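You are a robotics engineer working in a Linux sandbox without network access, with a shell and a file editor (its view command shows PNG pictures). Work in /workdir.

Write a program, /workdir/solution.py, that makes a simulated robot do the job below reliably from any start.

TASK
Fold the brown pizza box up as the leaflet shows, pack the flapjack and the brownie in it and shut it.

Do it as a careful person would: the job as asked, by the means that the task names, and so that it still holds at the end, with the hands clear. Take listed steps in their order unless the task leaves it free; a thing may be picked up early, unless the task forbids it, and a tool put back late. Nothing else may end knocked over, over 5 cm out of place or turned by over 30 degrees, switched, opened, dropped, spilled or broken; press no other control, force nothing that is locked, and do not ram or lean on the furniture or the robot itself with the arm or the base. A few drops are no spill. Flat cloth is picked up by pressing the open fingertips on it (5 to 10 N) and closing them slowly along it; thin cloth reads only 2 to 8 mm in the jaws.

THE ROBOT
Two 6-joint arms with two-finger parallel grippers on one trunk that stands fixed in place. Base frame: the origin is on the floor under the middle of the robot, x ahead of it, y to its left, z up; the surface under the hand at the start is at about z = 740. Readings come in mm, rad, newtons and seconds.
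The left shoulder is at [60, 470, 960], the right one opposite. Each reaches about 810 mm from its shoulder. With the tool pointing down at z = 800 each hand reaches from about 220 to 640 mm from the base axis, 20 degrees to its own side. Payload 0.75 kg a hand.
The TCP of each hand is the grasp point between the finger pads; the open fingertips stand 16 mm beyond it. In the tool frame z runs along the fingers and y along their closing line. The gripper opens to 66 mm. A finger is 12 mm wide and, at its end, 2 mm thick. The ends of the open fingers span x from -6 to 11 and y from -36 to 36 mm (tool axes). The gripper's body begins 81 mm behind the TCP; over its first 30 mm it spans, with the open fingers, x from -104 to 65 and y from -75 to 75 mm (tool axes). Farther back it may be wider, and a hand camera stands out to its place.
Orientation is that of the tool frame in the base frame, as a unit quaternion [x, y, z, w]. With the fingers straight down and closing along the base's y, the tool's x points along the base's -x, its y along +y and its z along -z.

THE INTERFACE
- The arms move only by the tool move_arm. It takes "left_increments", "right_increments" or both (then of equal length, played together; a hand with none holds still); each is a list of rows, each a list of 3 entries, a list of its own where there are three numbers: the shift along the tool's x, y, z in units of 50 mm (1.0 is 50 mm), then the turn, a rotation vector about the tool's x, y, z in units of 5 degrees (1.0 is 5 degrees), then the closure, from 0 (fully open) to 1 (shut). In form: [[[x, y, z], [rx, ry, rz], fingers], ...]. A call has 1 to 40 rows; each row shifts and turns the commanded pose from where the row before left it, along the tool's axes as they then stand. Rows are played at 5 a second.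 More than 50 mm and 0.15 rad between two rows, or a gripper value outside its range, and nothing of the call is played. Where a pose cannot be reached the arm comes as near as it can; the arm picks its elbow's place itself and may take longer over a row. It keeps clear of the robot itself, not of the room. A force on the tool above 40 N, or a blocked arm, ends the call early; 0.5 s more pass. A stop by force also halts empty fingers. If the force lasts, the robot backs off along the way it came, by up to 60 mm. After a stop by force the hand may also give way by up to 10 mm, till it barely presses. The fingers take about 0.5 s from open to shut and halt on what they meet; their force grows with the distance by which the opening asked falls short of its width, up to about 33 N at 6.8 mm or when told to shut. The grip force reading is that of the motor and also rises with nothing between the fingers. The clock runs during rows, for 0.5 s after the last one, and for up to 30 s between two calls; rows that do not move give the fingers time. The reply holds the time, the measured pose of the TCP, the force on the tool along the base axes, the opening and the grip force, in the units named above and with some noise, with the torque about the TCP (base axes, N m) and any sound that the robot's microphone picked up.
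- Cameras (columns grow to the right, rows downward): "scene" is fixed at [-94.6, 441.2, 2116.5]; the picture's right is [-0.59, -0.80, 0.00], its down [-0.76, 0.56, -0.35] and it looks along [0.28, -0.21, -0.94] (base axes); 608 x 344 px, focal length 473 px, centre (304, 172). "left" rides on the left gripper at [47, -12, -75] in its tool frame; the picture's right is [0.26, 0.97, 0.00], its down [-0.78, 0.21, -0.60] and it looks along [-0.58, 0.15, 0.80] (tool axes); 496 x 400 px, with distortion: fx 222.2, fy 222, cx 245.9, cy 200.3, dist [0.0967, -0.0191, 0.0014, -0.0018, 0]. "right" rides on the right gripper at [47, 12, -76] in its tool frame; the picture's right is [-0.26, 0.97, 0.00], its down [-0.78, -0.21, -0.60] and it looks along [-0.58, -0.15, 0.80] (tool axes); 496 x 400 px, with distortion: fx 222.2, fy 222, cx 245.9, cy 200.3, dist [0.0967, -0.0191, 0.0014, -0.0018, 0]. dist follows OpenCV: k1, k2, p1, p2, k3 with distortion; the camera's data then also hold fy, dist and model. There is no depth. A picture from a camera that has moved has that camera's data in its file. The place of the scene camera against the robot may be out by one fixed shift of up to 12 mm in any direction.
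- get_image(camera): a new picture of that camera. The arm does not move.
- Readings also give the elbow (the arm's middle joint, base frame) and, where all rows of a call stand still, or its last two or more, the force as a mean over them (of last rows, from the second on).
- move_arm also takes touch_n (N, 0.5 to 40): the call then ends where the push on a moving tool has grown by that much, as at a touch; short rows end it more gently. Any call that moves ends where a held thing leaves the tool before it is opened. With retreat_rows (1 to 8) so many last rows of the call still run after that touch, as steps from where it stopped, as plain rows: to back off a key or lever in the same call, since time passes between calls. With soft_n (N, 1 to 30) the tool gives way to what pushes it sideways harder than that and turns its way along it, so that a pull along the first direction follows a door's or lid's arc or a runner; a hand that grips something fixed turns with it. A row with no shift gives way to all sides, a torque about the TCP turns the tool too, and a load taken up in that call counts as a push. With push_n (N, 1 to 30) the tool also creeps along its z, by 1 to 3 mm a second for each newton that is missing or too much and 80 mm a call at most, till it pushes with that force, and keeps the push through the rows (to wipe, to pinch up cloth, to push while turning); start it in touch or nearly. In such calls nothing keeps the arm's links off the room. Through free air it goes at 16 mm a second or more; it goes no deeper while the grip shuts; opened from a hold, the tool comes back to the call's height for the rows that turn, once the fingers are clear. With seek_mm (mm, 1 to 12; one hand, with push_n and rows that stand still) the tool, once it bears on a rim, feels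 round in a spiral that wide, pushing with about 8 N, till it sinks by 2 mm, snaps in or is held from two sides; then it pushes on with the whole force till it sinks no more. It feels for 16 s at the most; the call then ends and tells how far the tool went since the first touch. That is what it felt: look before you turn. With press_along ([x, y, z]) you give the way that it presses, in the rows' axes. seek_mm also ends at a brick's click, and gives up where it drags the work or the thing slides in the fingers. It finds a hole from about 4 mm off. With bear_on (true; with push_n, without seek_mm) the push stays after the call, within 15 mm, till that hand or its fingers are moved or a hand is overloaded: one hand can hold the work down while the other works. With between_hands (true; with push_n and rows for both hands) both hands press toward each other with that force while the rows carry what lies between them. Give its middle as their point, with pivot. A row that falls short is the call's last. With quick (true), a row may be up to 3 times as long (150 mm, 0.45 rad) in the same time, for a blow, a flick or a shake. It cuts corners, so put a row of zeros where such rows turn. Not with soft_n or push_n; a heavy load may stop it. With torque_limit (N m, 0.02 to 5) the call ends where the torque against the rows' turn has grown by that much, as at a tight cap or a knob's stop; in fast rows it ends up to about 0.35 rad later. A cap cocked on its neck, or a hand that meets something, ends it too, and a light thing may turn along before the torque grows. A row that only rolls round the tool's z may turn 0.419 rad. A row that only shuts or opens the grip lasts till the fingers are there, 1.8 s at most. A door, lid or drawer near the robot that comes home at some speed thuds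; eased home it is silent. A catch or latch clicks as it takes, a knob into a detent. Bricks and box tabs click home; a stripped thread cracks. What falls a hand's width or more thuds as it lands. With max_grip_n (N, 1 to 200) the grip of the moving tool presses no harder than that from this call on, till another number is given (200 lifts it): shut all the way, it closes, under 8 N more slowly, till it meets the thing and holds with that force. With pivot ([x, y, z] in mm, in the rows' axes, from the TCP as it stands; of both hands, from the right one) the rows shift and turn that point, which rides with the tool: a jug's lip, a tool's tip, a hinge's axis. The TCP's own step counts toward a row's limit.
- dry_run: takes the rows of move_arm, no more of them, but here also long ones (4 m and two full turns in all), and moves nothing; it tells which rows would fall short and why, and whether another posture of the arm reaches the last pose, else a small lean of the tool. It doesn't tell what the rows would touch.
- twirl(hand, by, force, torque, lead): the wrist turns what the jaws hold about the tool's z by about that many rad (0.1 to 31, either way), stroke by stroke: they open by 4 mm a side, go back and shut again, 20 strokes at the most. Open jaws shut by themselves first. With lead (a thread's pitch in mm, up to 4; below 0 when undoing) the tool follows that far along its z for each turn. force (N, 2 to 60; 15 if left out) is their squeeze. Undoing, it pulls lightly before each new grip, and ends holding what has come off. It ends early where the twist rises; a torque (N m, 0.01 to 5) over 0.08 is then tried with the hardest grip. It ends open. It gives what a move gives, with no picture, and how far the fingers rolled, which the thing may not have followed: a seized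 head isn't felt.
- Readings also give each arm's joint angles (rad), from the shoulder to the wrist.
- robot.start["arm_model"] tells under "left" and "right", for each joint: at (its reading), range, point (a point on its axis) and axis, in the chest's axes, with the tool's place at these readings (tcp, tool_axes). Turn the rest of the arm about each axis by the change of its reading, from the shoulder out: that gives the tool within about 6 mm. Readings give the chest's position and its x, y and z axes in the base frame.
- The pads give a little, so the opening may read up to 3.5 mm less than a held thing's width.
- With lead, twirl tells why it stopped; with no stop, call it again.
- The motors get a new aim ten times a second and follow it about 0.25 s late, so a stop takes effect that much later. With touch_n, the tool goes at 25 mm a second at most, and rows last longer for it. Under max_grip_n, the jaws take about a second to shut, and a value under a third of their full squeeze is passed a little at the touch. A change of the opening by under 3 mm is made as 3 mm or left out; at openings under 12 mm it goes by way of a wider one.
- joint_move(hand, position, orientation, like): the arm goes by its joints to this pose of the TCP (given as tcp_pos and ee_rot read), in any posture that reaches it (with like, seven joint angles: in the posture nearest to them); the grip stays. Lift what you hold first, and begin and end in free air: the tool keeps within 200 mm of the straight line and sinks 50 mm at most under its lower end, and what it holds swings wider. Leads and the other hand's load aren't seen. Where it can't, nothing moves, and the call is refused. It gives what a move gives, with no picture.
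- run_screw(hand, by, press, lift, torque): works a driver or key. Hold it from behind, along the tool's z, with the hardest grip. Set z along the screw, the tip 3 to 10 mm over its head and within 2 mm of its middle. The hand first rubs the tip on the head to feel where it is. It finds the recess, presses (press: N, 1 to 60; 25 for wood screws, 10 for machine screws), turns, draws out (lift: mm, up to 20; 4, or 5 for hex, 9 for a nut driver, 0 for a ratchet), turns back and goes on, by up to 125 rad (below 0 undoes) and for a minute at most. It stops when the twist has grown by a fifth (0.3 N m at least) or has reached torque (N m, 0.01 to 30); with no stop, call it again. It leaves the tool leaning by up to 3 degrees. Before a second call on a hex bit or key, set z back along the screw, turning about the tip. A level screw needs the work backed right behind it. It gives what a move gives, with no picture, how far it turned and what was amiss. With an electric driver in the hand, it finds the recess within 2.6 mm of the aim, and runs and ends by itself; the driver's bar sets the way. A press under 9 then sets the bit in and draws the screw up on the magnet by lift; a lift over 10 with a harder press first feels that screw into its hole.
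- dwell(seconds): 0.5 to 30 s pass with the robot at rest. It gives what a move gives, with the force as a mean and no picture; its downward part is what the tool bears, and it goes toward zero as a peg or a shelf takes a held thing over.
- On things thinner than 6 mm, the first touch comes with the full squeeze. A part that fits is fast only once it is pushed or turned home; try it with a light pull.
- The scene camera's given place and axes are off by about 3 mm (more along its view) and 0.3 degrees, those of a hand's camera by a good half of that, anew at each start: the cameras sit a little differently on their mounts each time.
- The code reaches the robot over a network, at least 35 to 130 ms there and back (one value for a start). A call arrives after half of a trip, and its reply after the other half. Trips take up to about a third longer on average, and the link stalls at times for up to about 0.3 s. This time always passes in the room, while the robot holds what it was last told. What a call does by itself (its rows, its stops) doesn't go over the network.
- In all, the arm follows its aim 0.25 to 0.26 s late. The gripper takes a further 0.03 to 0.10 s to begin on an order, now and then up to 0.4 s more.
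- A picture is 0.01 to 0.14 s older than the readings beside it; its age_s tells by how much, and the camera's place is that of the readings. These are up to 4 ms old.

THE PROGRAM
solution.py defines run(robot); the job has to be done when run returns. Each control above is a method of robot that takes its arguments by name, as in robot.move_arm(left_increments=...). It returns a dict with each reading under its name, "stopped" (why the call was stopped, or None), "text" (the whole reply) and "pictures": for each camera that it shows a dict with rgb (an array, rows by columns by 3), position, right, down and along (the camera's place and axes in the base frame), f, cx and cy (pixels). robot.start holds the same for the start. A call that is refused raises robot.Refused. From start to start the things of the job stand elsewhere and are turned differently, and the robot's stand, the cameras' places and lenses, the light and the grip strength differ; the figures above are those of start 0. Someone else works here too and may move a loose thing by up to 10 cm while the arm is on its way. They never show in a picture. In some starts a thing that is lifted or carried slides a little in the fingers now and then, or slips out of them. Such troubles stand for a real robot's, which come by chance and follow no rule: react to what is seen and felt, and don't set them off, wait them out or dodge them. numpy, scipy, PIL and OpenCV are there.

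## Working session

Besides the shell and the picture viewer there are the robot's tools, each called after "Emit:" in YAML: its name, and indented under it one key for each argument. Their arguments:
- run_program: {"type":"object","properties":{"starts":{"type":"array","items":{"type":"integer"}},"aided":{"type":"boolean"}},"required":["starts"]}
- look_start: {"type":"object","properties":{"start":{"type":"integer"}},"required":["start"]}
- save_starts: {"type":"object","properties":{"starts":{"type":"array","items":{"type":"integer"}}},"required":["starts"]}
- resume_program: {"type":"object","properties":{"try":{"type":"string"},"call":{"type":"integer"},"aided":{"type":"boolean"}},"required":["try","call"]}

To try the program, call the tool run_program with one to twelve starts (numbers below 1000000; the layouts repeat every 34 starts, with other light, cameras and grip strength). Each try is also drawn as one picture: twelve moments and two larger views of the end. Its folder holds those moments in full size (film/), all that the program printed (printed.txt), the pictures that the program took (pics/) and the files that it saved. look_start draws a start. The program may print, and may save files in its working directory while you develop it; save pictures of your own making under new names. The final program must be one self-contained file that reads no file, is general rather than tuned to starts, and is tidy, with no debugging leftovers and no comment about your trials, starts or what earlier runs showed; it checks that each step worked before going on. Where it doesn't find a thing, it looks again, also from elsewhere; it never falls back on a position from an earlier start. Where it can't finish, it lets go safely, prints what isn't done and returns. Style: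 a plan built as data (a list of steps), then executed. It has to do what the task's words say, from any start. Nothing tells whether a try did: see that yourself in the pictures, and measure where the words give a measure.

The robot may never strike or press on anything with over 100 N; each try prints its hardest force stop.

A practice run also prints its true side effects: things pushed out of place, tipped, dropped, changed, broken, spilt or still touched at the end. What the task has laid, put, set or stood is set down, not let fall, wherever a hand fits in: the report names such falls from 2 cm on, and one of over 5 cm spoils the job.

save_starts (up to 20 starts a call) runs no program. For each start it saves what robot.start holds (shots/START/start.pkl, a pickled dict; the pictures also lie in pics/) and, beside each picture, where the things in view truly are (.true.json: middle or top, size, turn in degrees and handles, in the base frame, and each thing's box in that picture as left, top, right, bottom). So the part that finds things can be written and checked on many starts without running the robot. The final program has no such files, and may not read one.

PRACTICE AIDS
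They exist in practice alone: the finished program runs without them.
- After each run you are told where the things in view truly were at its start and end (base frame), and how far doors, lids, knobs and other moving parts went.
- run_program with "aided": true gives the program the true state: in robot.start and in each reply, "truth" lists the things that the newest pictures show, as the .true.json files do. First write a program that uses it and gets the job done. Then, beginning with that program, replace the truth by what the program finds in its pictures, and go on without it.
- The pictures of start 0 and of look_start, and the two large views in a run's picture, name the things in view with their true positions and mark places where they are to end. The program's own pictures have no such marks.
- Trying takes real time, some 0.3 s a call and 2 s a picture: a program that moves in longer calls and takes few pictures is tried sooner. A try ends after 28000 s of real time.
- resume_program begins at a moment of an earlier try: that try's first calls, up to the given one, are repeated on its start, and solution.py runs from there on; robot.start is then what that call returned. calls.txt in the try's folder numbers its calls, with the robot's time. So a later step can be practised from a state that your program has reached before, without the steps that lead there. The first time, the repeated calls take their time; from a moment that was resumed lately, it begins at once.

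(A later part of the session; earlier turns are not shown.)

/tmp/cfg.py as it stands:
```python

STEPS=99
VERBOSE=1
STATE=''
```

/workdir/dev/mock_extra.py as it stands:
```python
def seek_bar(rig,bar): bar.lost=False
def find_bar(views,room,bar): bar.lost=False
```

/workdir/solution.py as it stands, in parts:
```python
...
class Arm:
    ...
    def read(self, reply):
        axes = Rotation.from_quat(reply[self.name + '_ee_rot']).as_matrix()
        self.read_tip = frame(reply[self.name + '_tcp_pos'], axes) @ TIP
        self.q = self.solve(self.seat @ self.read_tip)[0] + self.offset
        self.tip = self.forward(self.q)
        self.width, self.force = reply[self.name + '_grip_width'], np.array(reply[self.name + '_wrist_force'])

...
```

```bash
cd /workdir; cat src/k_*.py src/l_*.py dev/tail.py; cat dev/go.py dev/lg.sh dev/sm.sh dev/b.sh
```

```text
# ---------------------------------------------------------------- handling the bars

BAR_GRIP = 4.0                         # well under what dents them
LIFT = 35.0
HANDY = 6.0                            # with this much to spare, a bar is within reach
GRIP_CHOICES = grid((-20, 0, 20), range(-50, 51, 10), (0, 180)).T          # along the bar, tilt, roll
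GRIPS = shift(0, GRIP_CHOICES[0], 4 + 5 * sin(abs(GRIP_CHOICES[1]))) @ pointing(90, *GRIP_CHOICES[1:])
GRIP_COSTS = abs(GRIP_CHOICES[0]) / 5 + abs(GRIP_CHOICES[1]) / 12
PACKING_GRIPS = abs(GRIP_CHOICES[1]) <= 20
PLAIN_GRIPS = (GRIP_CHOICES[0] == 0) & (GRIP_CHOICES[1] % 20 == 0)
CONTACTS = [turn('z', heading) @ shift(-half, along)                       # where to push, x pointing into the bar
            for heading in range(0, 360, 90) for half, along in ([(62.5, 0)] if heading % 180 else grid([26], (-35, 0, 35)))]
GYRATION = 36.0                        # the mean distance of its underside from its middle


def spare_at(rig, arm, poses, gap, bar):
    """How much an arm has to spare with its hand at each of the poses, where it may touch only that bar.
    With no bar given, the loose things do not count."""
    spare = np.minimum(arm.solve(poses)[1], ENOUGH)
    able = spare > 0
    if able.any():
        balls = placed(poses[able], hand_balls(gap))
        loose = 2 * apart(balls, thinned(rig.room.loose_balls(bar), 12)) + 8 if bar else np.inf
        spare[able] = np.minimum(spare[able], np.minimum(rig.room.clearance(balls), loose).min(1))
    return spare


def grip_spare(rig, arm, bar, poses, which=slice(None)):
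    """For each pose of a bar and each grip, how much the arm has to spare in taking it or laying it down so."""
    hands = poses[..., None, :, :] @ GRIPS[which]
    spare = np.minimum(*(spare_at(rig, arm, shift(z=z) @ hands, OPEN, bar) for z in (0, 50))) - GRIP_COSTS[which]
    return np.minimum(spare, rig.room.clearance(placed(poses, BAR_BALLS)).min(-1, keepdims=True) + 18)


def ease(rig, poses):
    """How much an arm has to spare in reaching for a bar at each of the poses, in a grip that fits into the box."""
    return np.max([grip_spare(rig, arm, None, poses, PACKING_GRIPS) for arm in rig.arms], (0, -1))


def bar_room(rig, bar, poses):
    """How much room a bar has on the table at each of the poses."""
    balls = placed(poses, BAR_BALLS)
    room = np.minimum(rig.room.clearance(balls, low=True), apart(balls, thinned(rig.room.loose_balls(bar), 12)) + 8)
    return np.minimum(room, rig.room.support(balls[..., :3]) - 15).min(-1)


def settle(rig, arm, way):
    """Go to a waypoint, and tell the shift that makes up for how far off the fingers come to rest."""
    rig.go(arm, [replace(way, rest=1)])
    return shift(*(way.pose - arm.tip)[:3, 3].clip(-4, 4) / 2)


def check_bar(arm):
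    if not arm.holds_bar:
        raise Trouble(f'the {arm.name} hand has no bar in it')


def take_bar(rig, arm, bar, grip):
    rig.travel_to(arm, shift(z=50) @ bar.pose @ grip, OPEN)
    rig.confirm(arm, bar)
    correction = settle(rig, arm, Way(shift(z=22) @ bar.pose @ grip))
    rig.confirm(arm, bar)
    pose = correction @ bar.pose @ grip
    rig.go(arm, [Way(shift(z=22) @ pose), Way(pose, pace=8)])
    rig.go(arm, [Way(pose, 0, rest=7)], max_grip_n=BAR_GRIP)
    check_bar(arm)
    rig.go(arm, [Way(shift(z=LIFT) @ pose, 0, pace=8)])
    check_bar(arm)


def lay_bar(rig, arm, bar, grip, target, height):
    """Carry the bar that is held to so high over its target, lower it, let go and rise again."""
    pose = target @ grip
    rig.travel_to(arm, shift(z=height) @ pose, 0, bar, grip)
    pose = settle(rig, arm, Way(shift(z=15) @ pose, 0, pace=12)) @ pose
    check_bar(arm)
    rig.go(arm, [Way(pose, 0, pace=4, rest=1)])
    free = arm.width + 9
    rig.go(arm, [Way(pose, free, rest=4)])
    rig.room.put(bar, place_of(target))
    rig.go(arm, [Way(shift(z=max(height, 50)) @ pose, free, pace=12)], max_grip_n=FULL_GRIP)


def move_bar(rig, arm, bar, grip, target, height):
    """Take a bar to the target. If that fails while the bar is still held, it is laid back."""
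    bar.lost = True
    take_bar(rig, arm, bar, grip)
    try:
        lay_bar(rig, arm, bar, grip, target, height)
    except Trouble:
        if arm.holds_bar:
            arm.sync()
            lay_bar(rig, arm, bar, grip, bar.pose, LIFT)
        else:
            bar.expect_place(place_of(arm.tip @ inv(grip)), 30, 30)
        raise


def parking_spots(rig, bar, needs, clear_for):
    """Poses for a bar and their merit. Best are those clear of all needs, next those from which an arm can take it
    on to such a one, last those clear of more than so many needs."""
    poses = on_table(*grid(range(200, 760, 30), range(-760, 950, 30), range(0, 180, 30)).T)
    poses = poses[rig.room.support(poses[:, :3, 3]) > 55]
    poses = poses[bar_room(rig, bar, poses) > 15]
    if not standing_walls(rig.room.box.angles):
        u, v, yaw = grid(range(-60, 61, 30), range(-120, 121, 30), range(0, 180, 30)).T
        poses = np.vstack([poses, rig.room.box.pose @ shift(u, v, CARD) @ turn('z', yaw)])
    poses = poses[ease(rig, poses) > 2 * HANDY]
    gaps = np.array([bar_gap(poses[:, None], thinned(floor, 8), on_table(*places[::-2].T)).min(1)
                     for floor, places in needs])
    lasts = (np.minimum.accumulate(gaps) > 2 * BAR_GAP).sum(0)
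    lasting = lasts == len(needs)
    merit = np.where(lasting, 30 + gaps.min(0).clip(0, 70) / 10, 8 * lasts / len(needs))
    on_card = poses[:, 2, 3] > TABLE
    merit[(lasts <= clear_for) | on_card] = -np.inf
    for arm in () if bar.handed_on else rig.arms:
        spare = grip_spare(rig, arm, bar, poses, PLAIN_GRIPS)
        onward = spare[:, spare[lasting].max(0, initial=0) > 8].max(1, initial=0)
        merit = np.maximum(merit, np.where(onward > 10, 14 + onward / 4 - 3 * on_card, -np.inf))
    return poses[np.isfinite(merit)], merit[np.isfinite(merit)]


def parking_options(rig, bar, spots, merit):
    """Score, arm, grip and pose for laying a bar on one of the spots."""
    for arm in rig.arms:
        pick = grip_spare(rig, arm, bar, bar.pose)
        for k, about in itertools.product(np.flatnonzero(pick > 0), (0, 180)):
            targets = spots @ turn('z', about)
            spare = np.minimum(grip_spare(rig, arm, bar, targets, [k])[:, 0], pick[k])
            far = norm((targets - bar.pose)[:, :3, 3], axis=1)
            turned = abs(wrap(atan(targets[:, 1, 0], targets[:, 0, 0]) - bar.state[2]))
            scores = merit - far / 120 - turned / 60 - np.maximum(14 - spare, 0) ** 2 / 20
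            scores[(spare < 2) | (far + turned < 25)] = -np.inf
            best = np.argsort(-scores)[:6]
            yield from ((scores[n], arm, GRIPS[k], targets[n]) for n in best if scores[n] > -np.inf)


def park(rig, bar, needs, clear_for=0):
    """Lay a bar aside, clear of more than so many of the needs. Tells whether there was a place for it."""
    spots = parking_spots(rig, bar, needs, clear_for)
    options = sorted(parking_options(rig, bar, *spots), key=lambda option: -option[0])
    for _ in range(6):
        if not options:
            break
        _, arm, grip, target = options[0]
        start, end = (arm.solve(shift(z=LIFT) @ pose @ grip)[0] for pose in (bar.pose, target))
        if rig.route(arm, start, end, 0, bar, grip) is not None:
            move_bar(rig, arm, bar, grip, target, LIFT)
            rig.confirm(arm, bar)
            bar.lost, bar.handed_on = False, any(in_the_way(bar, *need) for need in needs)
            rig.go_home(arm)
            return True
        options = [option for option in options if norm(to_vector(inv(target @ grip) @ option[3] @ option[2])) > 80]
    return False


def pushed(contact, far):
    """Where a bar gets to, in its own frame, when a finger goes so far along the x of a frame on its side."""
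    pose = shift()
    for _ in range(int(far / 5)):
        lever = (pose @ contact - pose)[1::-1, 3] * [-1, 1] / GYRATION
        step = np.linalg.solve(np.eye(2) + np.outer(lever, lever), 5 * contact[:2, 0])
        pose = shift(*step) @ pose @ turn('z', np.degrees(lever @ step / GYRATION))
    return pose


def nudge(rig, bar):
    """Push a bar that is hard to reach along the table with shut fingers. Tells whether that could be of use."""
    options, now = [], ease(rig, bar.pose)
    if now > HANDY:
        return False
    azimuth, tilt, roll = grid(range(0, 360, 30), (0, 15, 30, 45), range(0, 360, 90)).T
    overhang = 12 * np.tan(np.radians(tilt + 15)) * np.maximum(-cos(azimuth), 0)
    hands = shift(-7 - overhang, 0, 4 + 5 * sin(tilt)) @ pointing(azimuth, tilt, roll)
    for contact, far in itertools.product(CONTACTS, (30, 50, 70)):
        moved = np.array([pushed(contact, part * far) for part in (0, .5, 1)])
        room, gain = bar_room(rig, bar, bar.pose @ moved), ease(rig, bar.pose @ moved[-1])
        if room[1:].min() >= min(10, room[0]) and gain > now + 8:
            line = contact @ shift(np.array([-9, -9, far, far - 8]), 0, np.array([45, 0, 0, 45]))
            for arm in rig.arms:
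                spare = spare_at(rig, arm, (bar.pose @ line)[:, None] @ hands, 0, bar).min(0)
                scores = np.where(spare > -1, min(gain, 16) + np.minimum(spare, 16) - tilt / 8 - far / 25, -np.inf)
                if spare.max() > -1:
                    options.append((scores.max(), arm, line @ hands[scores.argmax()], moved[-1]))
    if not options:
        return False
    _, arm, line, move = max(options, key=lambda option: option[0])
    bar.lost = True
    rig.travel_to(arm, bar.pose @ line[0], 0)
    rig.confirm(arm, bar)
    rig.go(arm, [Way(pose, 0, pace=8) for pose in line[1:]], bar.pose)
    bar.expect_place(place_of(bar.pose @ move), 12, 10)
    rig.go_home(arm)
    return True


def make_way(rig, bar, needs):
    """Do what can be done about a bar that is in the way of a need. Tells whether to choose the box's places anew."""
    clashes = [k for k, need in enumerate(needs) if bar.height or in_the_way(bar, *need)]
    if not clashes:
        return False
    if park(rig, bar, needs, clashes[0]) or bar.parking > PARKING and nudge(rig, bar):
        bar.parking = 2 * PARKING
        return True
    bar.parking *= 3
    return bar.parking < 30 * PARKING


def bring_near(rig, bar):
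    """Get a bar that is hard to reach nearer. Tells whether it was moved."""
    box = rig.room.box
    if ease(rig, bar.pose) > HANDY:
        return False
    return nudge(rig, bar) or park(rig, bar, [(floor_balls([box.angles]), box.state[None, :3])])


class Pack(Step):
    """Lay a bar across the base of the box."""
    order = ('put', 'leave')

    def __init__(self, bar, v, front):
        self.title, self.bar, self.slot = f'pack the {bar.name}', bar, shift(0, v, CARD) @ turn('z', 90)
        self.front = front             # the bar has to lie behind this line

    def parts(self, angles):
        return [(self.packing(grip, cost, about) for grip, cost in zip(GRIPS, GRIP_COSTS) for about in (0, 180))]

    def packing(self, grip, cost, about):
        put, pick = self.slot @ turn('z', about) @ grip, self.bar.pose @ grip
        return Role({'put': [Way(shift(z=75) @ put, 0), Way(put, 0)], 'leave': [Way(shift(z=75) @ put, 60)]}, cost,
                    (shift(z=50) @ pick, pick))

    def perform(self, rig, hand):
        grip = inv(self.bar.pose) @ hand.role.pick[-1]
        move_bar(rig, hand.arm, self.bar, grip, rig.room.box.pose @ hand.role.beats['put'][-1].pose @ inv(grip), 75)

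    def done(self, rig):
        room, bar = rig.room, self.bar
        for aside in ASIDE[:2]:
            if bar.lost:
                find_bar([rig.look_over(room.box.pose[:3, 3], aside)], room, bar)
        u, v, _ = apply(inv(room.box.pose) @ bar.pose, with_column(BAR.border[0], 0)).T
        if bar.lost or abs(u).max() > 90 or v.max() > 93 or v.min() < self.front:
            return False
        room.bars.remove(bar)
        return True


# ---------------------------------------------------------------- the plan and carrying it out

ATTEMPTS = 4
PREPARATIONS = 20                      # moves of the box or the bars ahead of one step


def make_plan(flapjack, brownie):
    """The leaflet's steps, with the bars packed before the lid is shut."""
    return [
        *[Crease(f'{side} wall', 57.7, 89, 85, [f'{side} front ear', f'{side} back ear']) for side in SIDES],
        *[Ear(side, end) for end in ('front', 'back') for side in SIDES],
        RaiseFront(),
        RollFront(),
        *[Crease(f'{side} wing', 50, 91, 86) for side in SIDES],
        Crease('flap', 50, 62, 45),
        RaiseLid(),
        Pack(flapjack, 39, 4),
        Pack(brownie, -29, -88),
        Shut(),
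    ]


def prepare(rig, stations, steps):
    """Bring the box to where the first of the steps can be done, with no bar in the way. Gives its cast."""
    room, moves = rig.room, 0
    for _ in range(PREPARATIONS):
        for bar in room.bars:
            if bar.lost:
                seek_bar(rig, bar)
        if isinstance(steps[0], Pack) and bring_near(rig, steps[0].bar):
            continue
        needs = stations.needs(steps, stations.choose(steps, moves))
        if any(make_way(rig, bar, needs) for bar in room.bars):
            continue
        floor, places = needs[0]
        if any(in_the_way(bar, floor, places) for bar in room.bars):
            raise Trouble('a bar is in the way')
        if len(places) == 1:
            return Casting(rig, steps[0], room.box.angles).best(places[0])
        Slide().along(rig, places)
        rig.withdraw()
        inspect(rig, [{}])
        moves += 1
    raise Trouble('the box did not get to its place')


def carry_out(rig, stations, steps):
    """Do the first of the steps, till it is seen to be done."""
    step = steps[0]
    for _ in range(ATTEMPTS):
        guesses = [{}]
        try:
            cast = prepare(rig, stations, steps)
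            guesses += step.mishaps + step.course[-1:]
            lead, *helps = cast.roles
            step.perform(rig, Hand(rig, cast.arm, lead), *(Hand(rig, rig.other(cast.arm), role) for role in helps))
            guesses.reverse()
        except Trouble as trouble:
            print(f'{step.title}: {trouble}')
        rig.recover()
        inspect(rig, guesses, step.focus)
        if step.done(rig):
            return
    raise Trouble(f'could not {step.title}')


def run(robot):
    rig, bars = Rig(robot), [Bar(name) for name in TINTS]
    plan = make_plan(*bars)
    try:
        survey(rig, bars)
        stations = Stations(rig)
        while plan:
            carry_out(rig, stations, plan)
            plan.pop(0)
        print('The box is folded, packed and shut.')
    except (Trouble, robot.Refused) as trouble:
        print(f'Given up: {trouble}. Not done:', '; '.join(step.title for step in plan))
        with suppress(Trouble, robot.Refused):
            rig.recover()


# ======================================================== development only
import pickle, base64, time, traceback, io, copy
np.set_printoptions(precision=0, suppress=True, linewidth=200)
LOG = open('log.txt', 'w')
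REF = {'': (0, 0), 'right side': (86.5, 0), 'left side': (-86.5, 0), 'back wall': (0, 91.5), 'front wall': (0, -91.5)}
SHORT = {'right side': 'RS', 'left side': 'LS', 'right back ear': 'rb', 'left back ear': 'lb', 'right front ear': 'rf', 'left front ear': 'lf', 'front wall': 'FW', 'wall top': 'WT', 'inner wall': 'IW', 'back wall': 'BW', 'lid': 'LID', 'lid flap': 'FL', 'right lid wing': 'rw', 'left lid wing': 'lw'}
MINE = {'right wall': 'RS', 'left wall': 'LS', 'flap': 'FL', 'right wing': 'rw', 'left wing': 'lw'}
class Proxy:
    def __init__(s, robot, calls=0):
        s.robot, s.calls, s.last, s.start, s.truth, s.old = robot, calls, robot.start, robot.start, None, {}
        s.known, s.place, s.said = [], np.full(3, np.nan), []
    def __getattr__(s, name):
        def call(**kw):
            s.calls += 1
            reply = getattr(s.robot, name)(**kw)
            s.last = {**s.last, **reply}
            if reply.get('truth'):
                s.truth = reply['truth']; place = true_place_now()
                if np.isfinite(place).all(): s.place = place
                s.truth = list({x['name']: x for x in s.known + reply['truth']}.values()); s.known = s.truth
            if reply.get('stopped'): log('  STOPPED', reply['stopped'])
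            for line in reply.get('text', '').splitlines():
                if not line.startswith(('time', 'left_', 'right_', 'chest', 'stopped in', 'left joints allow', 'right joints allow')) and name != 'get_image' and line.strip() and line not in s.said: log('  >', line[:200]); s.said += [line] * ('heard' not in line)
            return reply
        return call
P = None
def log(*a): print(f"[{P.calls} {P.last['time_s']:.0f}s]", *a, file=LOG, flush=True)
def true_place(): return P.place
def true_place_now():
    t = {x['name'][16:]: x for x in P.truth or [] if x['name'].startswith('brown pizza box')}
    A = np.array([REF[k] for k in REF if k in t]); B = np.array([t[k].get('pivot', t[k]['centre'])[:2] for k in REF if k in t])
    if len(A) < 2: return np.full(3, np.nan)
    a = A - A.mean(0); b = B - B.mean(0); ang = atan((a[:, 0] * b[:, 1] - a[:, 1] * b[:, 0]).sum(), (a * b).sum())
    return np.r_[B.mean(0) - turn('z', ang)[:2, :2] @ A.mean(0), ang]
def true_angles():
    t = {x['name'][16:]: x for x in P.truth or [] if x['name'].startswith('brown pizza box')}
    return {SHORT[k]: t[k]['now'] for k in SHORT if k in t}
def changes():
    now = true_angles(); now.update(zip(('x', 'y', 'yaw'), true_place()))
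    for x in P.truth or []:
        if x['name'] in ('flapjack', 'brownie'): now.update({x['name'][0] + k: v for k, v in zip(('x', 'y', 'z', 'yaw', 'tilt'), [*x['centre'], x['yaw'], x['tilt']])})
        if x['name'] == 'brown pizza box': now['tilt'] = x['tilt']
    out = {k: v for k, v in now.items() if abs(v - P.old.get(k, 0)) > 1.5}
    P.old.update(out)
    return ' '.join(f'{k}={v:.0f}' for k, v in out.items())
def belief(rig):
    b = rig.room.box; t = true_angles(); mine = {MINE.get(k) or SHORT.get(k): v for k, v in b.angles.items()}
    if not t: return f'{b.state[:3]} ' + ' '.join(f'{k}={v:.0f}' for k, v in mine.items() if k and abs(v) > 3)
    return f'err {b.state[:3] - true_place()} ' + ' '.join(f'{k}:{mine[k]:.0f}/{v:.0f}' for k, v in t.items() if abs(mine[k] - v) > 2.5)
def wrap_fn(owner, name, before=None, after=None):
    f = getattr(owner, name) if owner else globals()[name]
    def g(*a, **k):
        if before: before(*a, **k)
        try: r = f(*a, **k)
        except Trouble as t:
            if not getattr(t, 'logged', 0): log(f'  TROUBLE in {name}: {t}', changes()); t.logged = 1
            raise
        if after: after(r, *a, **k)
        return r
    setattr(owner, name, g) if owner else globals().__setitem__(name, g)
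def force(arm): return np.array(P.last[arm.name + '_wrist_force'])
def after_play(r, h, beat, *a, **k):
    if VERBOSE: log(f'   {h.arm.name[0]} {beat} lag{h.lag} F{h.frame[:3, :3].T @ force(h.arm)} w{h.arm.width:.0f}', changes())
wrap_fn(Hand, 'play', after=after_play)
wrap_fn(Hand, 'come')
wrap_fn(Hand, 'hold_down', after=lambda r, h, *a, **k: VERBOSE and log(f'   held F{force(h.arm)} load{h.arm.load}', changes()))
wrap_fn(Crease, 'finger', after=lambda r, s, h: VERBOSE and log(f'    finger {np.array(r)} F{force(h.arm)}', changes()))
wrap_fn(Rig, 'confirm', after=lambda r, rig, arm, thing: VERBOSE and log(f'   {arm.name[0]} confirm', belief(rig) if thing.shape is BOX else thing.state[:3], changes()))
wrap_fn(Rig, 'withdraw')
def before_sync(a):
    if hasattr(a, 'sent'):
        v = to_vector(inv(a.sent) @ a.command(a.q))
        if norm(v[:3]) > 9: log('   sync', a.name, v)
wrap_fn(Arm, 'sync', before=before_sync)
wrap_fn(None, 'inspect', after=lambda r, rig, *a: log('  inspect', belief(rig), '|', changes()))
wrap_fn(None, 'seek_bar', after=lambda r, rig, bar, *a: log('  seek_bar', bar.state[:3], changes()))
wrap_fn(None, 'seek_box', before=lambda *a: log('  seek_box'))
wrap_fn(None, 'park', after=lambda r, rig, bar, *s: log('  park at' if r else '  cannot-park', bar.state[:3], bar.handed_on, changes()))
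wrap_fn(None, 'nudge', after=lambda r, rig, bar: r and log('  nudge to', bar.state[:3], changes()))
wrap_fn(None, 'take_bar', after=lambda r, rig, arm, *a: log(f'  took w{arm.width} f{P.last[arm.name + "_grasp_force"]}', changes()))
wrap_fn(None, 'lay_bar', after=lambda r, rig, arm, *a: log('  laid', changes()))
wrap_fn(Slide, 'along', before=lambda s, rig, path: log('  slide', path[0], '->', path[-1]), after=lambda r, s, rig, path: log('  slid to', rig.room.box.state[:3], changes()))
wrap_fn(None, 'prepare', after=lambda c, rig, st, steps: log(f'  cast {c.arm.name} spare {c.spare:.0f} at', rig.room.box.state[:3]))
for cls in (Crease, Ear, RaiseFront, RollFront, RaiseLid, Shut, Pack): wrap_fn(cls, 'perform')
def dump(rig, plan):
    def thing(t): return dict(vars(t), shape=t.shape is BOX)
    return dict(calls=P.calls, arms=[dict(vars(a)) for a in rig.arms], leaflet=rig.room.leaflet, box=thing(rig.room.box), bars=[thing(b) for b in rig.room.bars], left=len(plan), old=P.old)
def restore(d):
    def thing(v, t): vars(t).update({k: x for k, x in v.items() if k != 'shape'}); return t
    rig = Rig.__new__(Rig); rig.robot, rig.heard, rig.arms = P, '', []
    for v in d['arms']:
        a = Arm.__new__(Arm); vars(a).update(v); rig.arms.append(a)
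    rig.room = Room([a.shoulder for a in rig.arms]); rig.room.leaflet = d['leaflet']; rig.room.box = thing(d['box'], Thing(BOX, (0, 0, 0)))
    rig.room.bars = [thing(b, Bar(n)) for b, n in zip(d['bars'], TINTS)]; P.old = d['old']
    return rig, make_plan(*([Bar('flapjack'), Bar('brownie')] + rig.room.bars)[-2:])[-d['left']:]
def run(robot):
    global P
    d = pickle.loads(base64.b64decode(STATE)) if STATE else None
    P = Proxy(robot, d['calls'] if d else 0)
    try:
        if d: rig, plan = restore(d)
        else:
            rig = Rig(P); survey(rig, [Bar(n) for n in TINTS]); plan = make_plan(*rig.room.bars)
            log('survey', belief(rig), [b.state[:3] for b in rig.room.bars], changes())
        stations = Stations(rig)
        for _ in range(STEPS):
            if not plan: log('ALL DONE'); break
            pickle.dump(dump(rig, plan), open(f'state{15 - len(plan)}.pkl', 'wb'))
            log(f'== {15 - len(plan)} {plan[0].title}')
            carry_out(rig, stations, plan); plan.pop(0)
        pickle.dump(dump(rig, plan), open(f'state{15 - len(plan)}.pkl', 'wb'))
    except Exception:
        print('FAILED', traceback.format_exc()[-700:], file=LOG, flush=True)
    P.get_image(camera='scene'); log('end', changes())
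"""go.py [steps] [verbose] [run_dir step] : build a development solution.py"""
import sys,subprocess,base64,pickle,glob
steps=int(sys.argv[1]) if len(sys.argv)>1 else 99
verbose=int(sys.argv[2]) if len(sys.argv)>2 else 1
state=''
if len(sys.argv)>4:
    d=glob.glob(f'/workdir/runs/{sys.argv[3]}*')[0];raw=open(f'{d}/state{sys.argv[4]}.pkl','rb').read();state=base64.b64encode(raw).decode()
    print('resume',d.split('/')[-1],'call',pickle.loads(raw)['calls'])
extra=open(sys.argv[5]).read() if len(sys.argv)>5 else ''
open('/tmp/cfg.py','w').write(f'\nSTEPS={steps}\nVERBOSE={verbose}\nSTATE={state!r}\n'+extra)
subprocess.run(['/workdir/dev/b.sh','dev/tail.py','/tmp/cfg.py'])
#!/bin/bash
# lg.sh run-prefix [from [to]]
cd /workdir; for d in runs/$1*; do echo "## $d"; sed 's/  */ /g; s/\. / /g; s/\.\]/]/g; s/\[ /[/g; s/-0 /0 /g; s/-0\]/0]/g; s/ (the readings are.*//; s/the force on the tool passed its limit/force/' $d/log.txt | grep -v "joints allow" | sed -n "${2:-1},${3:-400}p" | cut -c1-${W:-170}; done
#!/bin/bash
# sm.sh run-prefix : only the notable lines of the logs
cd /workdir; for d in runs/$1*; do echo "## $d"; sed 's/  */ /g; s/\. / /g; s/\.\]/]/g; s/\[ /[/g; s/-0 /0 /g; s/-0\]/0]/g; s/ (the readings are.*//; s/the force on the tool passed its limit/force/' $d/log.txt | awk '/== /{h=$0;n++} /TROUBLE|STOPPED|seek_box|nudge|heard: [^c]|Error|Trouble|ALL DONE/{if(h)print h;h="";print} /inspect/{c[n]++; if(c[n]>0) last=$0} / slide /{s++} / park /{p++} END{print last; print "slides",s,"parks",p}' | cut -c1-${W:-150} | head -${2:-30}; done
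#!/bin/bash
# build lib.py (for offline tests) and solution.py (with optional experiment tail)
cd /workdir; cat src/[a-z]_*.py > dev/lib.py; cat dev/lib.py $@ > solution.py
```

```bash
cd /workdir; python3 dev/go.py 99 1; python3 -c "import ast;ast.parse(open('solution.py').read())"
```

```text
(no output)
```

Emit:
run_program:
  starts: [12,3,24,1]
  aided: true

```text
start 12: the program ran to its end; ended at 83 s after 32 calls; force stops 0; side effects: none; picture: runs/063_start12/film.png
truly, at the start (base frame, mm): brown pizza box middle [330.0, 9.0, 741.0], turned 0.0 degrees; flapjack middle [257.0, -355.0, 748.0], turned -143.0 degrees; brown pizza box inside top [330.0, 11.0, 743.0], turned 0.0 degrees; brownie middle [443.0, -264.0, 748.0], turned -76.0 degrees; brown pizza box back wall middle [329.0, 129.0, 741.0], turned to -0.0 degrees (shut 90.0, open 0.0); brown pizza box right side middle [445.0, 10.0, 741.0], turned to -0.0 degrees (shut 90.0, open 0.0); brown pizza box right back ear middle [444.0, 127.0, 741.0], turned to 0.0 degrees (shut 90.0, open 0.0); brown pizza box left side middle [214.0, 9.0, 741.0], turned to 0.0 degrees (shut 90.0, open 0.0); brown pizza box left back ear middle [214.0, 126.0, 741.0], turned to 0.0 degrees (shut 90.0, open 0.0); brown pizza box front wall middle [330.0, -111.0, 741.0], turned to -0.0 degrees (shut 90.0, open 0.0); brown pizza box lid middle [329.0, 244.0, 741.0], turned to 0.0 degrees (shut 90.0, open 0.0); brown pizza box right front ear middle [445.0, -108.0, 741.0], turned to -0.0 degrees (shut 90.0, open 0.0); brown pizza box wall top middle [330.0, -143.0, 741.0], turned to -0.0 degrees (shut 90.0, open 0.0); brown pizza box right lid wing middle [433.0, 248.0, 741.0], turned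 to 0.0 degrees (shut 90.0, open 0.0); brown pizza box left front ear middle [215.0, -109.0, 741.0], turned to -0.0 degrees (shut 90.0, open 0.0); brown pizza box left lid wing middle [224.0, 248.0, 741.0], turned to 0.0 degrees (shut 90.0, open 0.0)
truly, at the end (base frame, mm): brown pizza box middle [330.0, 9.0, 741.0], turned 0.0 degrees; flapjack middle [257.0, -355.0, 748.0], turned -143.0 degrees; brown pizza box inside top [330.0, 11.0, 743.0], turned 0.0 degrees; brownie middle [443.0, -264.0, 748.0], turned -76.0 degrees; brown pizza box lid flap middle [328.0, 355.0, 741.0], turned to 0.0 degrees (shut 90.0, open 0.0)
truly, parts that move: brown pizza box back wall turns from 90 (shut) to 0 (open) degrees: -0 at the start, -0 to -0 on the way, -0 at the end; brown pizza box right side turns from 90 (shut) to 0 (open) degrees: -0 at the start, -0 to -0 on the way, -0 at the end; brown pizza box right back ear turns from 90 (shut) to 0 (open) degrees: 0 at the start, 0 to 0 on the way, 0 at the end; brown pizza box left side turns from 90 (shut) to 0 (open) degrees: 0 at the start, 0 to 0 on the way, 0 at the end; brown pizza box left back ear turns from 90 (shut) to 0 (open) degrees: 0 at the start, 0 to 0 on the way, 0 at the end; brown pizza box front wall turns from 90 (shut) to 0 (open) degrees: -0 at the start, -0 to -0 on the way, -0 at the end; brown pizza box lid turns from 90 (shut) to 0 (open) degrees: 0 at the start, 0 to 0 on the way, 0 at the end; brown pizza box right front ear turns from 90 (shut) to 0 (open) degrees: -0 at the start, -0 to -0 on the way, -0 at the end

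start 3: the program ran to its end; ended at 102 s after 34 calls; force stops 0; side effects: none; picture: runs/063_start3/film.png
truly, at the start (base frame, mm): brown pizza box middle [421.0, 111.0, 741.0], turned 4.0 degrees; flapjack middle [328.0, -304.0, 748.0], turned 114.0 degrees; brown pizza box inside top [421.0, 113.0, 743.0], turned 4.0 degrees; brownie middle [611.0, -190.0, 748.0], turned -136.0 degrees; brown pizza box left side middle [306.0, 103.0, 741.0], turned to 0.0 degrees (shut 90.0, open 0.0); brown pizza box left front ear middle [315.0, -15.0, 741.0], turned to -0.0 degrees (shut 90.0, open 0.0); brown pizza box front wall middle [430.0, -9.0, 741.0], turned to -0.0 degrees (shut 90.0, open 0.0); brown pizza box left back ear middle [297.0, 220.0, 741.0], turned to 0.0 degrees (shut 90.0, open 0.0); brown pizza box wall top middle [432.0, -41.0, 741.0], turned to -0.0 degrees (shut 90.0, open 0.0); brown pizza box back wall middle [412.0, 231.0, 741.0], turned to -0.0 degrees (shut 90.0, open 0.0); brown pizza box inner wall middle [434.0, -72.0, 741.0], turned to -0.0 degrees (shut 90.0, open 0.0); brown pizza box right side middle [536.0, 120.0, 741.0], turned to -0.0 degrees (shut 90.0, open 0.0); brown pizza box right front ear middle [544.0, 2.0, 741.0], turned to -0.0 degrees (shut 90.0, open 0.0); brown pizza box right back ear middle [527.0, 237.0, 741.0], turned to 0.0 degrees (shut 90.0, open 0.0); brown pizza box left lid wing middle [299.0, 342.0, 741.0], turned to 0.0 degrees (shut 90.0, open 0.0); brown pizza box lid middle [403.0, 346.0, 741.0], turned to 0.0 degrees (shut 90.0, open 0.0)
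truly, at the end (base frame, mm): brown pizza box middle [421.0, 111.0, 741.0], turned 4.0 degrees; flapjack middle [328.0, -304.0, 748.0], turned 114.0 degrees; brown pizza box inside top [421.0, 113.0, 743.0], turned 4.0 degrees; brownie middle [611.0, -190.0, 748.0], turned -136.0 degrees; brown pizza box lid flap middle [395.0, 456.0, 741.0], turned to 0.0 degrees (shut 90.0, open 0.0); brown pizza box lid middle [403.0, 346.0, 741.0], turned to 0.0 degrees (shut 90.0, open 0.0); brown pizza box left lid wing middle [299.0, 342.0, 741.0], turned to 0.0 degrees (shut 90.0, open 0.0)
truly, parts that move: brown pizza box left side turns from 90 (shut) to 0 (open) degrees: 0 at the start, 0 to 0 on the way, 0 at the end; brown pizza box left front ear turns from 90 (shut) to 0 (open) degrees: -0 at the start, -0 to -0 on the way, -0 at the end; brown pizza box front wall turns from 90 (shut) to 0 (open) degrees: -0 at the start, -0 to -0 on the way, -0 at the end; brown pizza box left back ear turns from 90 (shut) to 0 (open) degrees: 0 at the start, 0 to 0 on the way, 0 at the end; brown pizza box wall top turns from 90 (shut) to 0 (open) degrees: -0 at the start, -0 to -0 on the way, -0 at the end; brown pizza box back wall turns from 90 (shut) to 0 (open) degrees: -0 at the start, -0 to -0 on the way, -0 at the end; brown pizza box inner wall turns from 90 (shut) to 0 (open) degrees: -0 at the start, -0 to -0 on the way, -0 at the end; brown pizza box right side turns from 90 (shut) to 0 (open) degrees: -0 at the start, -0 to -0 on the way, -0 at the end

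start 24: the program ran to its end; ended at 88 s after 34 calls; force stops 0; side effects: none; picture: runs/063_start24/film.png
truly, at the start (base frame, mm): brown pizza box middle [468.0, 274.0, 741.0], turned 10.0 degrees; flapjack middle [387.0, -24.0, 748.0], turned 71.0 degrees; brown pizza box inside top [468.0, 276.0, 743.0], turned 10.0 degrees; brownie middle [613.0, -176.0, 748.0], turned 118.0 degrees; brown pizza box left side middle [355.0, 254.0, 741.0], turned to 0.0 degrees (shut 90.0, open 0.0); brown pizza box left back ear middle [334.0, 369.0, 741.0], turned to 0.0 degrees (shut 90.0, open 0.0); brown pizza box left front ear middle [376.0, 138.0, 741.0], turned to -0.0 degrees (shut 90.0, open 0.0); brown pizza box back wall middle [447.0, 392.0, 741.0], turned to -0.0 degrees (shut 90.0, open 0.0); brown pizza box front wall middle [490.0, 156.0, 741.0], turned to -0.0 degrees (shut 90.0, open 0.0); brown pizza box left lid wing middle [323.0, 490.0, 741.0], turned to 0.0 degrees (shut 90.0, open 0.0); brown pizza box inner wall middle [501.0, 93.0, 741.0], turned to -0.0 degrees (shut 90.0, open 0.0); brown pizza box wall top middle [496.0, 124.0, 741.0], turned to -0.0 degrees (shut 90.0, open 0.0); brown pizza box lid middle [426.0, 506.0, 741.0], turned to 0.0 degrees (shut 90.0, open 0.0); brown pizza box right side middle [582.0, 295.0, 741.0], turned to -0.0 degrees (shut 90.0, open 0.0); brown pizza box right back ear middle [561.0, 410.0, 741.0], turned to 0.0 degrees (shut 90.0, open 0.0); brown pizza box right front ear middle [603.0, 179.0, 741.0], turned to -0.0 degrees (shut 90.0, open 0.0)
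truly, at the end (base frame, mm): brown pizza box middle [468.0, 274.0, 741.0], turned 10.0 degrees; flapjack middle [387.0, -24.0, 748.0], turned 71.0 degrees; brown pizza box inside top [468.0, 276.0, 743.0], turned 10.0 degrees; brownie middle [613.0, -176.0, 748.0], turned 118.0 degrees; brown pizza box left back ear middle [334.0, 369.0, 741.0], turned to 0.0 degrees (shut 90.0, open 0.0); brown pizza box left lid wing middle [323.0, 490.0, 741.0], turned to 0.0 degrees (shut 90.0, open 0.0)
truly, parts that move: brown pizza box left side turns from 90 (shut) to 0 (open) degrees: 0 at the start, 0 to 0 on the way, 0 at the end; brown pizza box left back ear turns from 90 (shut) to 0 (open) degrees: 0 at the start, 0 to 0 on the way, 0 at the end; brown pizza box left front ear turns from 90 (shut) to 0 (open) degrees: -0 at the start, -0 to -0 on the way, -0 at the end; brown pizza box back wall turns from 90 (shut) to 0 (open) degrees: -0 at the start, -0 to -0 on the way, -0 at the end; brown pizza box front wall turns from 90 (shut) to 0 (open) degrees: -0 at the start, -0 to -0 on the way, -0 at the end; brown pizza box left lid wing turns from 90 (shut) to 0 (open) degrees: 0 at the start, 0 to 0 on the way, 0 at the end; brown pizza box inner wall turns from 90 (shut) to 0 (open) degrees: -0 at the start, -0 to -0 on the way, -0 at the end; brown pizza box wall top turns from 90 (shut) to 0 (open) degrees: -0 at the start, -0 to -0 on the way, -0 at the end

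start 1: the program ran to its end; ended at 86 s after 33 calls; force stops 0; side effects: none; picture: runs/063_start1/film.png
truly, at the start (base frame, mm): brown pizza box middle [353.0, 118.0, 741.0], turned 39.0 degrees; flapjack middle [399.0, -146.0, 748.0], turned -160.0 degrees; brown pizza box inside top [352.0, 120.0, 743.0], turned 39.0 degrees; brownie middle [634.0, 119.0, 748.0], turned 34.0 degrees; brown pizza box right side middle [442.0, 191.0, 741.0], turned to -0.0 degrees (shut 90.0, open 0.0); brown pizza box right back ear middle [368.0, 282.0, 741.0], turned to 0.0 degrees (shut 90.0, open 0.0); brown pizza box back wall middle [277.0, 211.0, 741.0], turned to -0.0 degrees (shut 90.0, open 0.0); brown pizza box left front ear middle [338.0, -46.0, 741.0], turned to -0.0 degrees (shut 90.0, open 0.0); brown pizza box right front ear middle [517.0, 100.0, 741.0], turned to -0.0 degrees (shut 90.0, open 0.0); brown pizza box right lid wing middle [283.0, 369.0, 741.0], turned to 0.0 degrees (shut 90.0, open 0.0); brown pizza box left side middle [264.0, 45.0, 741.0], turned to 0.0 degrees (shut 90.0, open 0.0); brown pizza box front wall middle [429.0, 25.0, 741.0], turned to -0.0 degrees (shut 90.0, open 0.0); brown pizza box left back ear middle [190.0, 137.0, 741.0], turned to 0.0 degrees (shut 90.0, open 0.0); brown pizza box lid middle [205.0, 301.0, 741.0], turned to 0.0 degrees (shut 90.0, open 0.0); leaflet middle [513.0, 435.0, 873.0], turned -45.0 degrees; brown pizza box wall top middle [449.0, 0.0, 741.0], turned to -0.0 degrees (shut 90.0, open 0.0)
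truly, at the end (base frame, mm): brown pizza box middle [353.0, 118.0, 741.0], turned 39.0 degrees; flapjack middle [399.0, -146.0, 748.0], turned -160.0 degrees; brown pizza box inside top [352.0, 120.0, 743.0], turned 39.0 degrees; brownie middle [634.0, 119.0, 748.0], turned 34.0 degrees; leaflet middle [513.0, 435.0, 873.0], turned -45.0 degrees
truly, parts that move: brown pizza box right side turns from 90 (shut) to 0 (open) degrees: -0 at the start, -0 to -0 on the way, -0 at the end; brown pizza box right back ear turns from 90 (shut) to 0 (open) degrees: 0 at the start, 0 to 0 on the way, 0 at the end; brown pizza box back wall turns from 90 (shut) to 0 (open) degrees: -0 at the start, -0 to -0 on the way, -0 at the end; brown pizza box left front ear turns from 90 (shut) to 0 (open) degrees: -0 at the start, -0 to -0 on the way, -0 at the end; brown pizza box right front ear turns from 90 (shut) to 0 (open) degrees: -0 at the start, -0 to -0 on the way, -0 at the end; brown pizza box right lid wing turns from 90 (shut) to 0 (open) degrees: 0 at the start, 0 to 0 on the way, 0 at the end; brown pizza box left side turns from 90 (shut) to 0 (open) degrees: 0 at the start, 0 to 0 on the way, 0 at the end; brown pizza box front wall turns from 90 (shut) to 0 (open) degrees: -0 at the start, -0 to -0 on the way, -0 at the end
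```

```bash
cd /workdir; dev/lg.sh 063
```

```text
## runs/063_start1
[23 56s] sync right [5 -5 -6 0 1 0]
FAILED urvey(rig, [Bar(n) for n in TINTS]); plan = make_plan(*rig.room.bars)
 ~~~~~~^^^^^^^^^^^^^^^^^^^^^^^^^^^^^^
 File "solution.py", line 1891, in survey
 if not find_bar([scene] + views, room, bar):
 ~~~~~~~~^^^^^^^^^^^^^^^^^^^^^^^^^^^^
 File "solution.py", line 775, in find_bar
 place, score = likeliest_place(views, room, bar)
 ~~~~~~~~~~~~~~~^^^^^^^^^^^^^^^^^^
 File "solution.py", line 764, in likeliest_place
 view = view.of_bar(bar, room.box)
 File "solution.py", line 514, in of_bar
 view, lit = copy(self), self.light > self.dark
 ~~~~^^^^^^
TypeError: 'module' object is not callable Did you mean: 'copy.copy(...)'?

[33 86s] end x=353 y=118 yaw=39 fx=399 fy=-146 fz=748 fyaw=-160 bx=634 by=119 bz=748 byaw=34
## runs/063_start12
FAILED urvey(rig, [Bar(n) for n in TINTS]); plan = make_plan(*rig.room.bars)
 ~~~~~~^^^^^^^^^^^^^^^^^^^^^^^^^^^^^^
 File "solution.py", line 1891, in survey
 if not find_bar([scene] + views, room, bar):
 ~~~~~~~~^^^^^^^^^^^^^^^^^^^^^^^^^^^^
 File "solution.py", line 775, in find_bar
 place, score = likeliest_place(views, room, bar)
 ~~~~~~~~~~~~~~~^^^^^^^^^^^^^^^^^^
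 File "solution.py", line 764, in likeliest_place
 view = view.of_bar(bar, room.box)
 File "solution.py", line 514, in of_bar
 view, lit = copy(self), self.light > self.dark
 ~~~~^^^^^^
TypeError: 'module' object is not callable Did you mean: 'copy.copy(...)'?

[32 83s] end x=330 y=9 fx=257 fy=-355 fz=748 fyaw=-143 bx=443 by=-264 bz=748 byaw=-76
## runs/063_start24
FAILED urvey(rig, [Bar(n) for n in TINTS]); plan = make_plan(*rig.room.bars)
 ~~~~~~^^^^^^^^^^^^^^^^^^^^^^^^^^^^^^
 File "solution.py", line 1891, in survey
 if not find_bar([scene] + views, room, bar):
 ~~~~~~~~^^^^^^^^^^^^^^^^^^^^^^^^^^^^
 File "solution.py", line 775, in find_bar
 place, score = likeliest_place(views, room, bar)
 ~~~~~~~~~~~~~~~^^^^^^^^^^^^^^^^^^
 File "solution.py", line 764, in likeliest_place
 view = view.of_bar(bar, room.box)
 File "solution.py", line 514, in of_bar
 view, lit = copy(self), self.light > self.dark
 ~~~~^^^^^^
TypeError: 'module' object is not callable Did you mean: 'copy.copy(...)'?

[34 88s] end x=468 y=274 yaw=10 fx=387 fy=-24 fz=748 fyaw=71 bx=613 by=-176 bz=748 byaw=118
## runs/063_start3
FAILED urvey(rig, [Bar(n) for n in TINTS]); plan = make_plan(*rig.room.bars)
 ~~~~~~^^^^^^^^^^^^^^^^^^^^^^^^^^^^^^
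 File "solution.py", line 1891, in survey
 if not find_bar([scene] + views, room, bar):
 ~~~~~~~~^^^^^^^^^^^^^^^^^^^^^^^^^^^^
 File "solution.py", line 775, in find_bar
 place, score = likeliest_place(views, room, bar)
 ~~~~~~~~~~~~~~~^^^^^^^^^^^^^^^^^^
 File "solution.py", line 764, in likeliest_place
 view = view.of_bar(bar, room.box)
 File "solution.py", line 514, in of_bar
 view, lit = copy(self), self.light > self.dark
 ~~~~^^^^^^
TypeError: 'module' object is not callable Did you mean: 'copy.copy(...)'?

[34 102s] end x=421 y=111 yaw=4 fx=328 fy=-304 fz=748 fyaw=114 bx=611 by=-190 bz=748 byaw=-136
```

```bash
cd /workdir; sed -i 's/import pickle, base64, time, traceback, io, copy/import pickle, base64, time, traceback, io/' dev/tail.py; grep -n "copy\." dev/tail.py | head; python3 dev/go.py 99 1; cat dev/mockall.sh; sed -n 1,200p dev/mock.py | head -150
```

```text
#!/bin/bash
# mockall.sh layouts... : two at a time, results in /tmp/mockall.txt
cd /workdir; : > /tmp/mockall.txt
printf '%s\n' "$@" | OMP_NUM_THREADS=1 OPENBLAS_NUM_THREADS=1 xargs -P2 -n1 sh -c './py dev/mock.py $0 >> /tmp/mockall.txt 2>&1'
"""mock.py layout... : run solution.py (development build) on an ideal kinematic robot"""
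import sys,os,runpy,time,pickle,util,numpy as np
os.makedirs('/tmp/mock',exist_ok=True)
src=open(os.environ.get('SRC','/workdir/solution.py')).read()
for i in map(int,sys.argv[1:]):
    os.makedirs(f'/tmp/mock/{i}',exist_ok=True);os.chdir(f'/tmp/mock/{i}')
    G={'__name__':'sol'};import types;m=types.ModuleType('sol');sys.modules['sol']=m;G=m.__dict__
    tail=src.index('# ======================================================== development only')
    exec(src[:tail],G)
    class Mock:
        start=util.start(i%34);t=0;soft=False;rows=0
        def reply(s):
            r={'stopped':None,'text':'heard: click' if s.click else '','time_s':s.t}
            for a in s.rig.arms:
                p=a.forward(a.goal)@G['inv'](G['TIP'])
                r.update({a.name+'_tcp_pos':p[:3,3],a.name+'_ee_rot':G['Rotation'].from_matrix(p[:3,:3]).as_quat(),a.name+'_grip_width':max(a.gap,51 if s.soft else 1.8) if a.gap==0 else a.gap,a.name+'_wrist_force':[0,0,0],a.name+'_grasp_force':0})
            return r
        click=False
        def move_arm(s,max_grip_n=None,**kw):
            if max_grip_n: s.soft=max_grip_n<10
            n={len(v) for k,v in kw.items() if 'incr' in k};assert len(n)==1;n=n.pop();assert 1<=n<=40
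            for k,v in kw.items():
                if 'incr' in k:
                    for sh,ro,g in v: assert np.linalg.norm(sh)<=1 and np.linalg.norm(ro)*5<=8.59 and 0<=g<=1
            s.t+=n/5+.5;return s.reply()
        def dwell(s,seconds): s.t+=seconds;return s.reply()
        def get_image(s,camera): return {'pictures':{camera:s.start['pictures'][camera]}}
    M=Mock()
    def survey(rig,_):
        M.rig=rig;l,b,bars=pickle.load(open('/workdir/dev/rooms.pkl','rb'))[i%34]
        for a in sorted(rig.arms,key=lambda a:-a.tip[2,3]): rig.go_home(a)
        rig.room.leaflet=l;rig.room.box=G['Thing'](G['BOX'],b);rig.room.bars=[G['Bar'](n) for n in G['TINTS']];[rig.room.put(b,p) for b,p in zip(rig.room.bars,bars)]
    rnd=np.random.default_rng(i)
    def inspect(rig,guesses,focus=(0,0),*a,**k):
        box=rig.room.box;rig.look_over(G['apply'](box.pose,np.array([[*focus,0]]))[0])
        box.expect_angles(guesses[0],1)
        if guesses==[{}]: box.expect_place(box.state[:3]+rnd.normal(size=3)*[3,3,1],1,1)
    G['survey']=survey;G['inspect']=inspect;G['Rig'].confirm=lambda *a,**k:None
    if os.path.exists('/workdir/dev/mock_extra.py'): exec(open('/workdir/dev/mock_extra.py').read(),G)
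    exec(src[tail:],G);G['VERBOSE']=0
    t=time.time();G['run'](M);G['LOG'].close()
    L=open('log.txt').read()
    print(i,'FAIL' if 'FAILED' in L else 'done',f'cpu {time.time()-t:.0f} robot {M.t:.0f}s calls {G["P"].calls}',*(f'{k} {L.count("  "+k+" ")}' for k in('slide','park','nudge','TROUBLE')),flush=True)
    for l in [l for l in L.splitlines() if 'TROUBLE' in l][:1]: print('    ',l[:150])
    if 'Error' in L: print('    ',L[L.index('FAILED'):][-300:])
```

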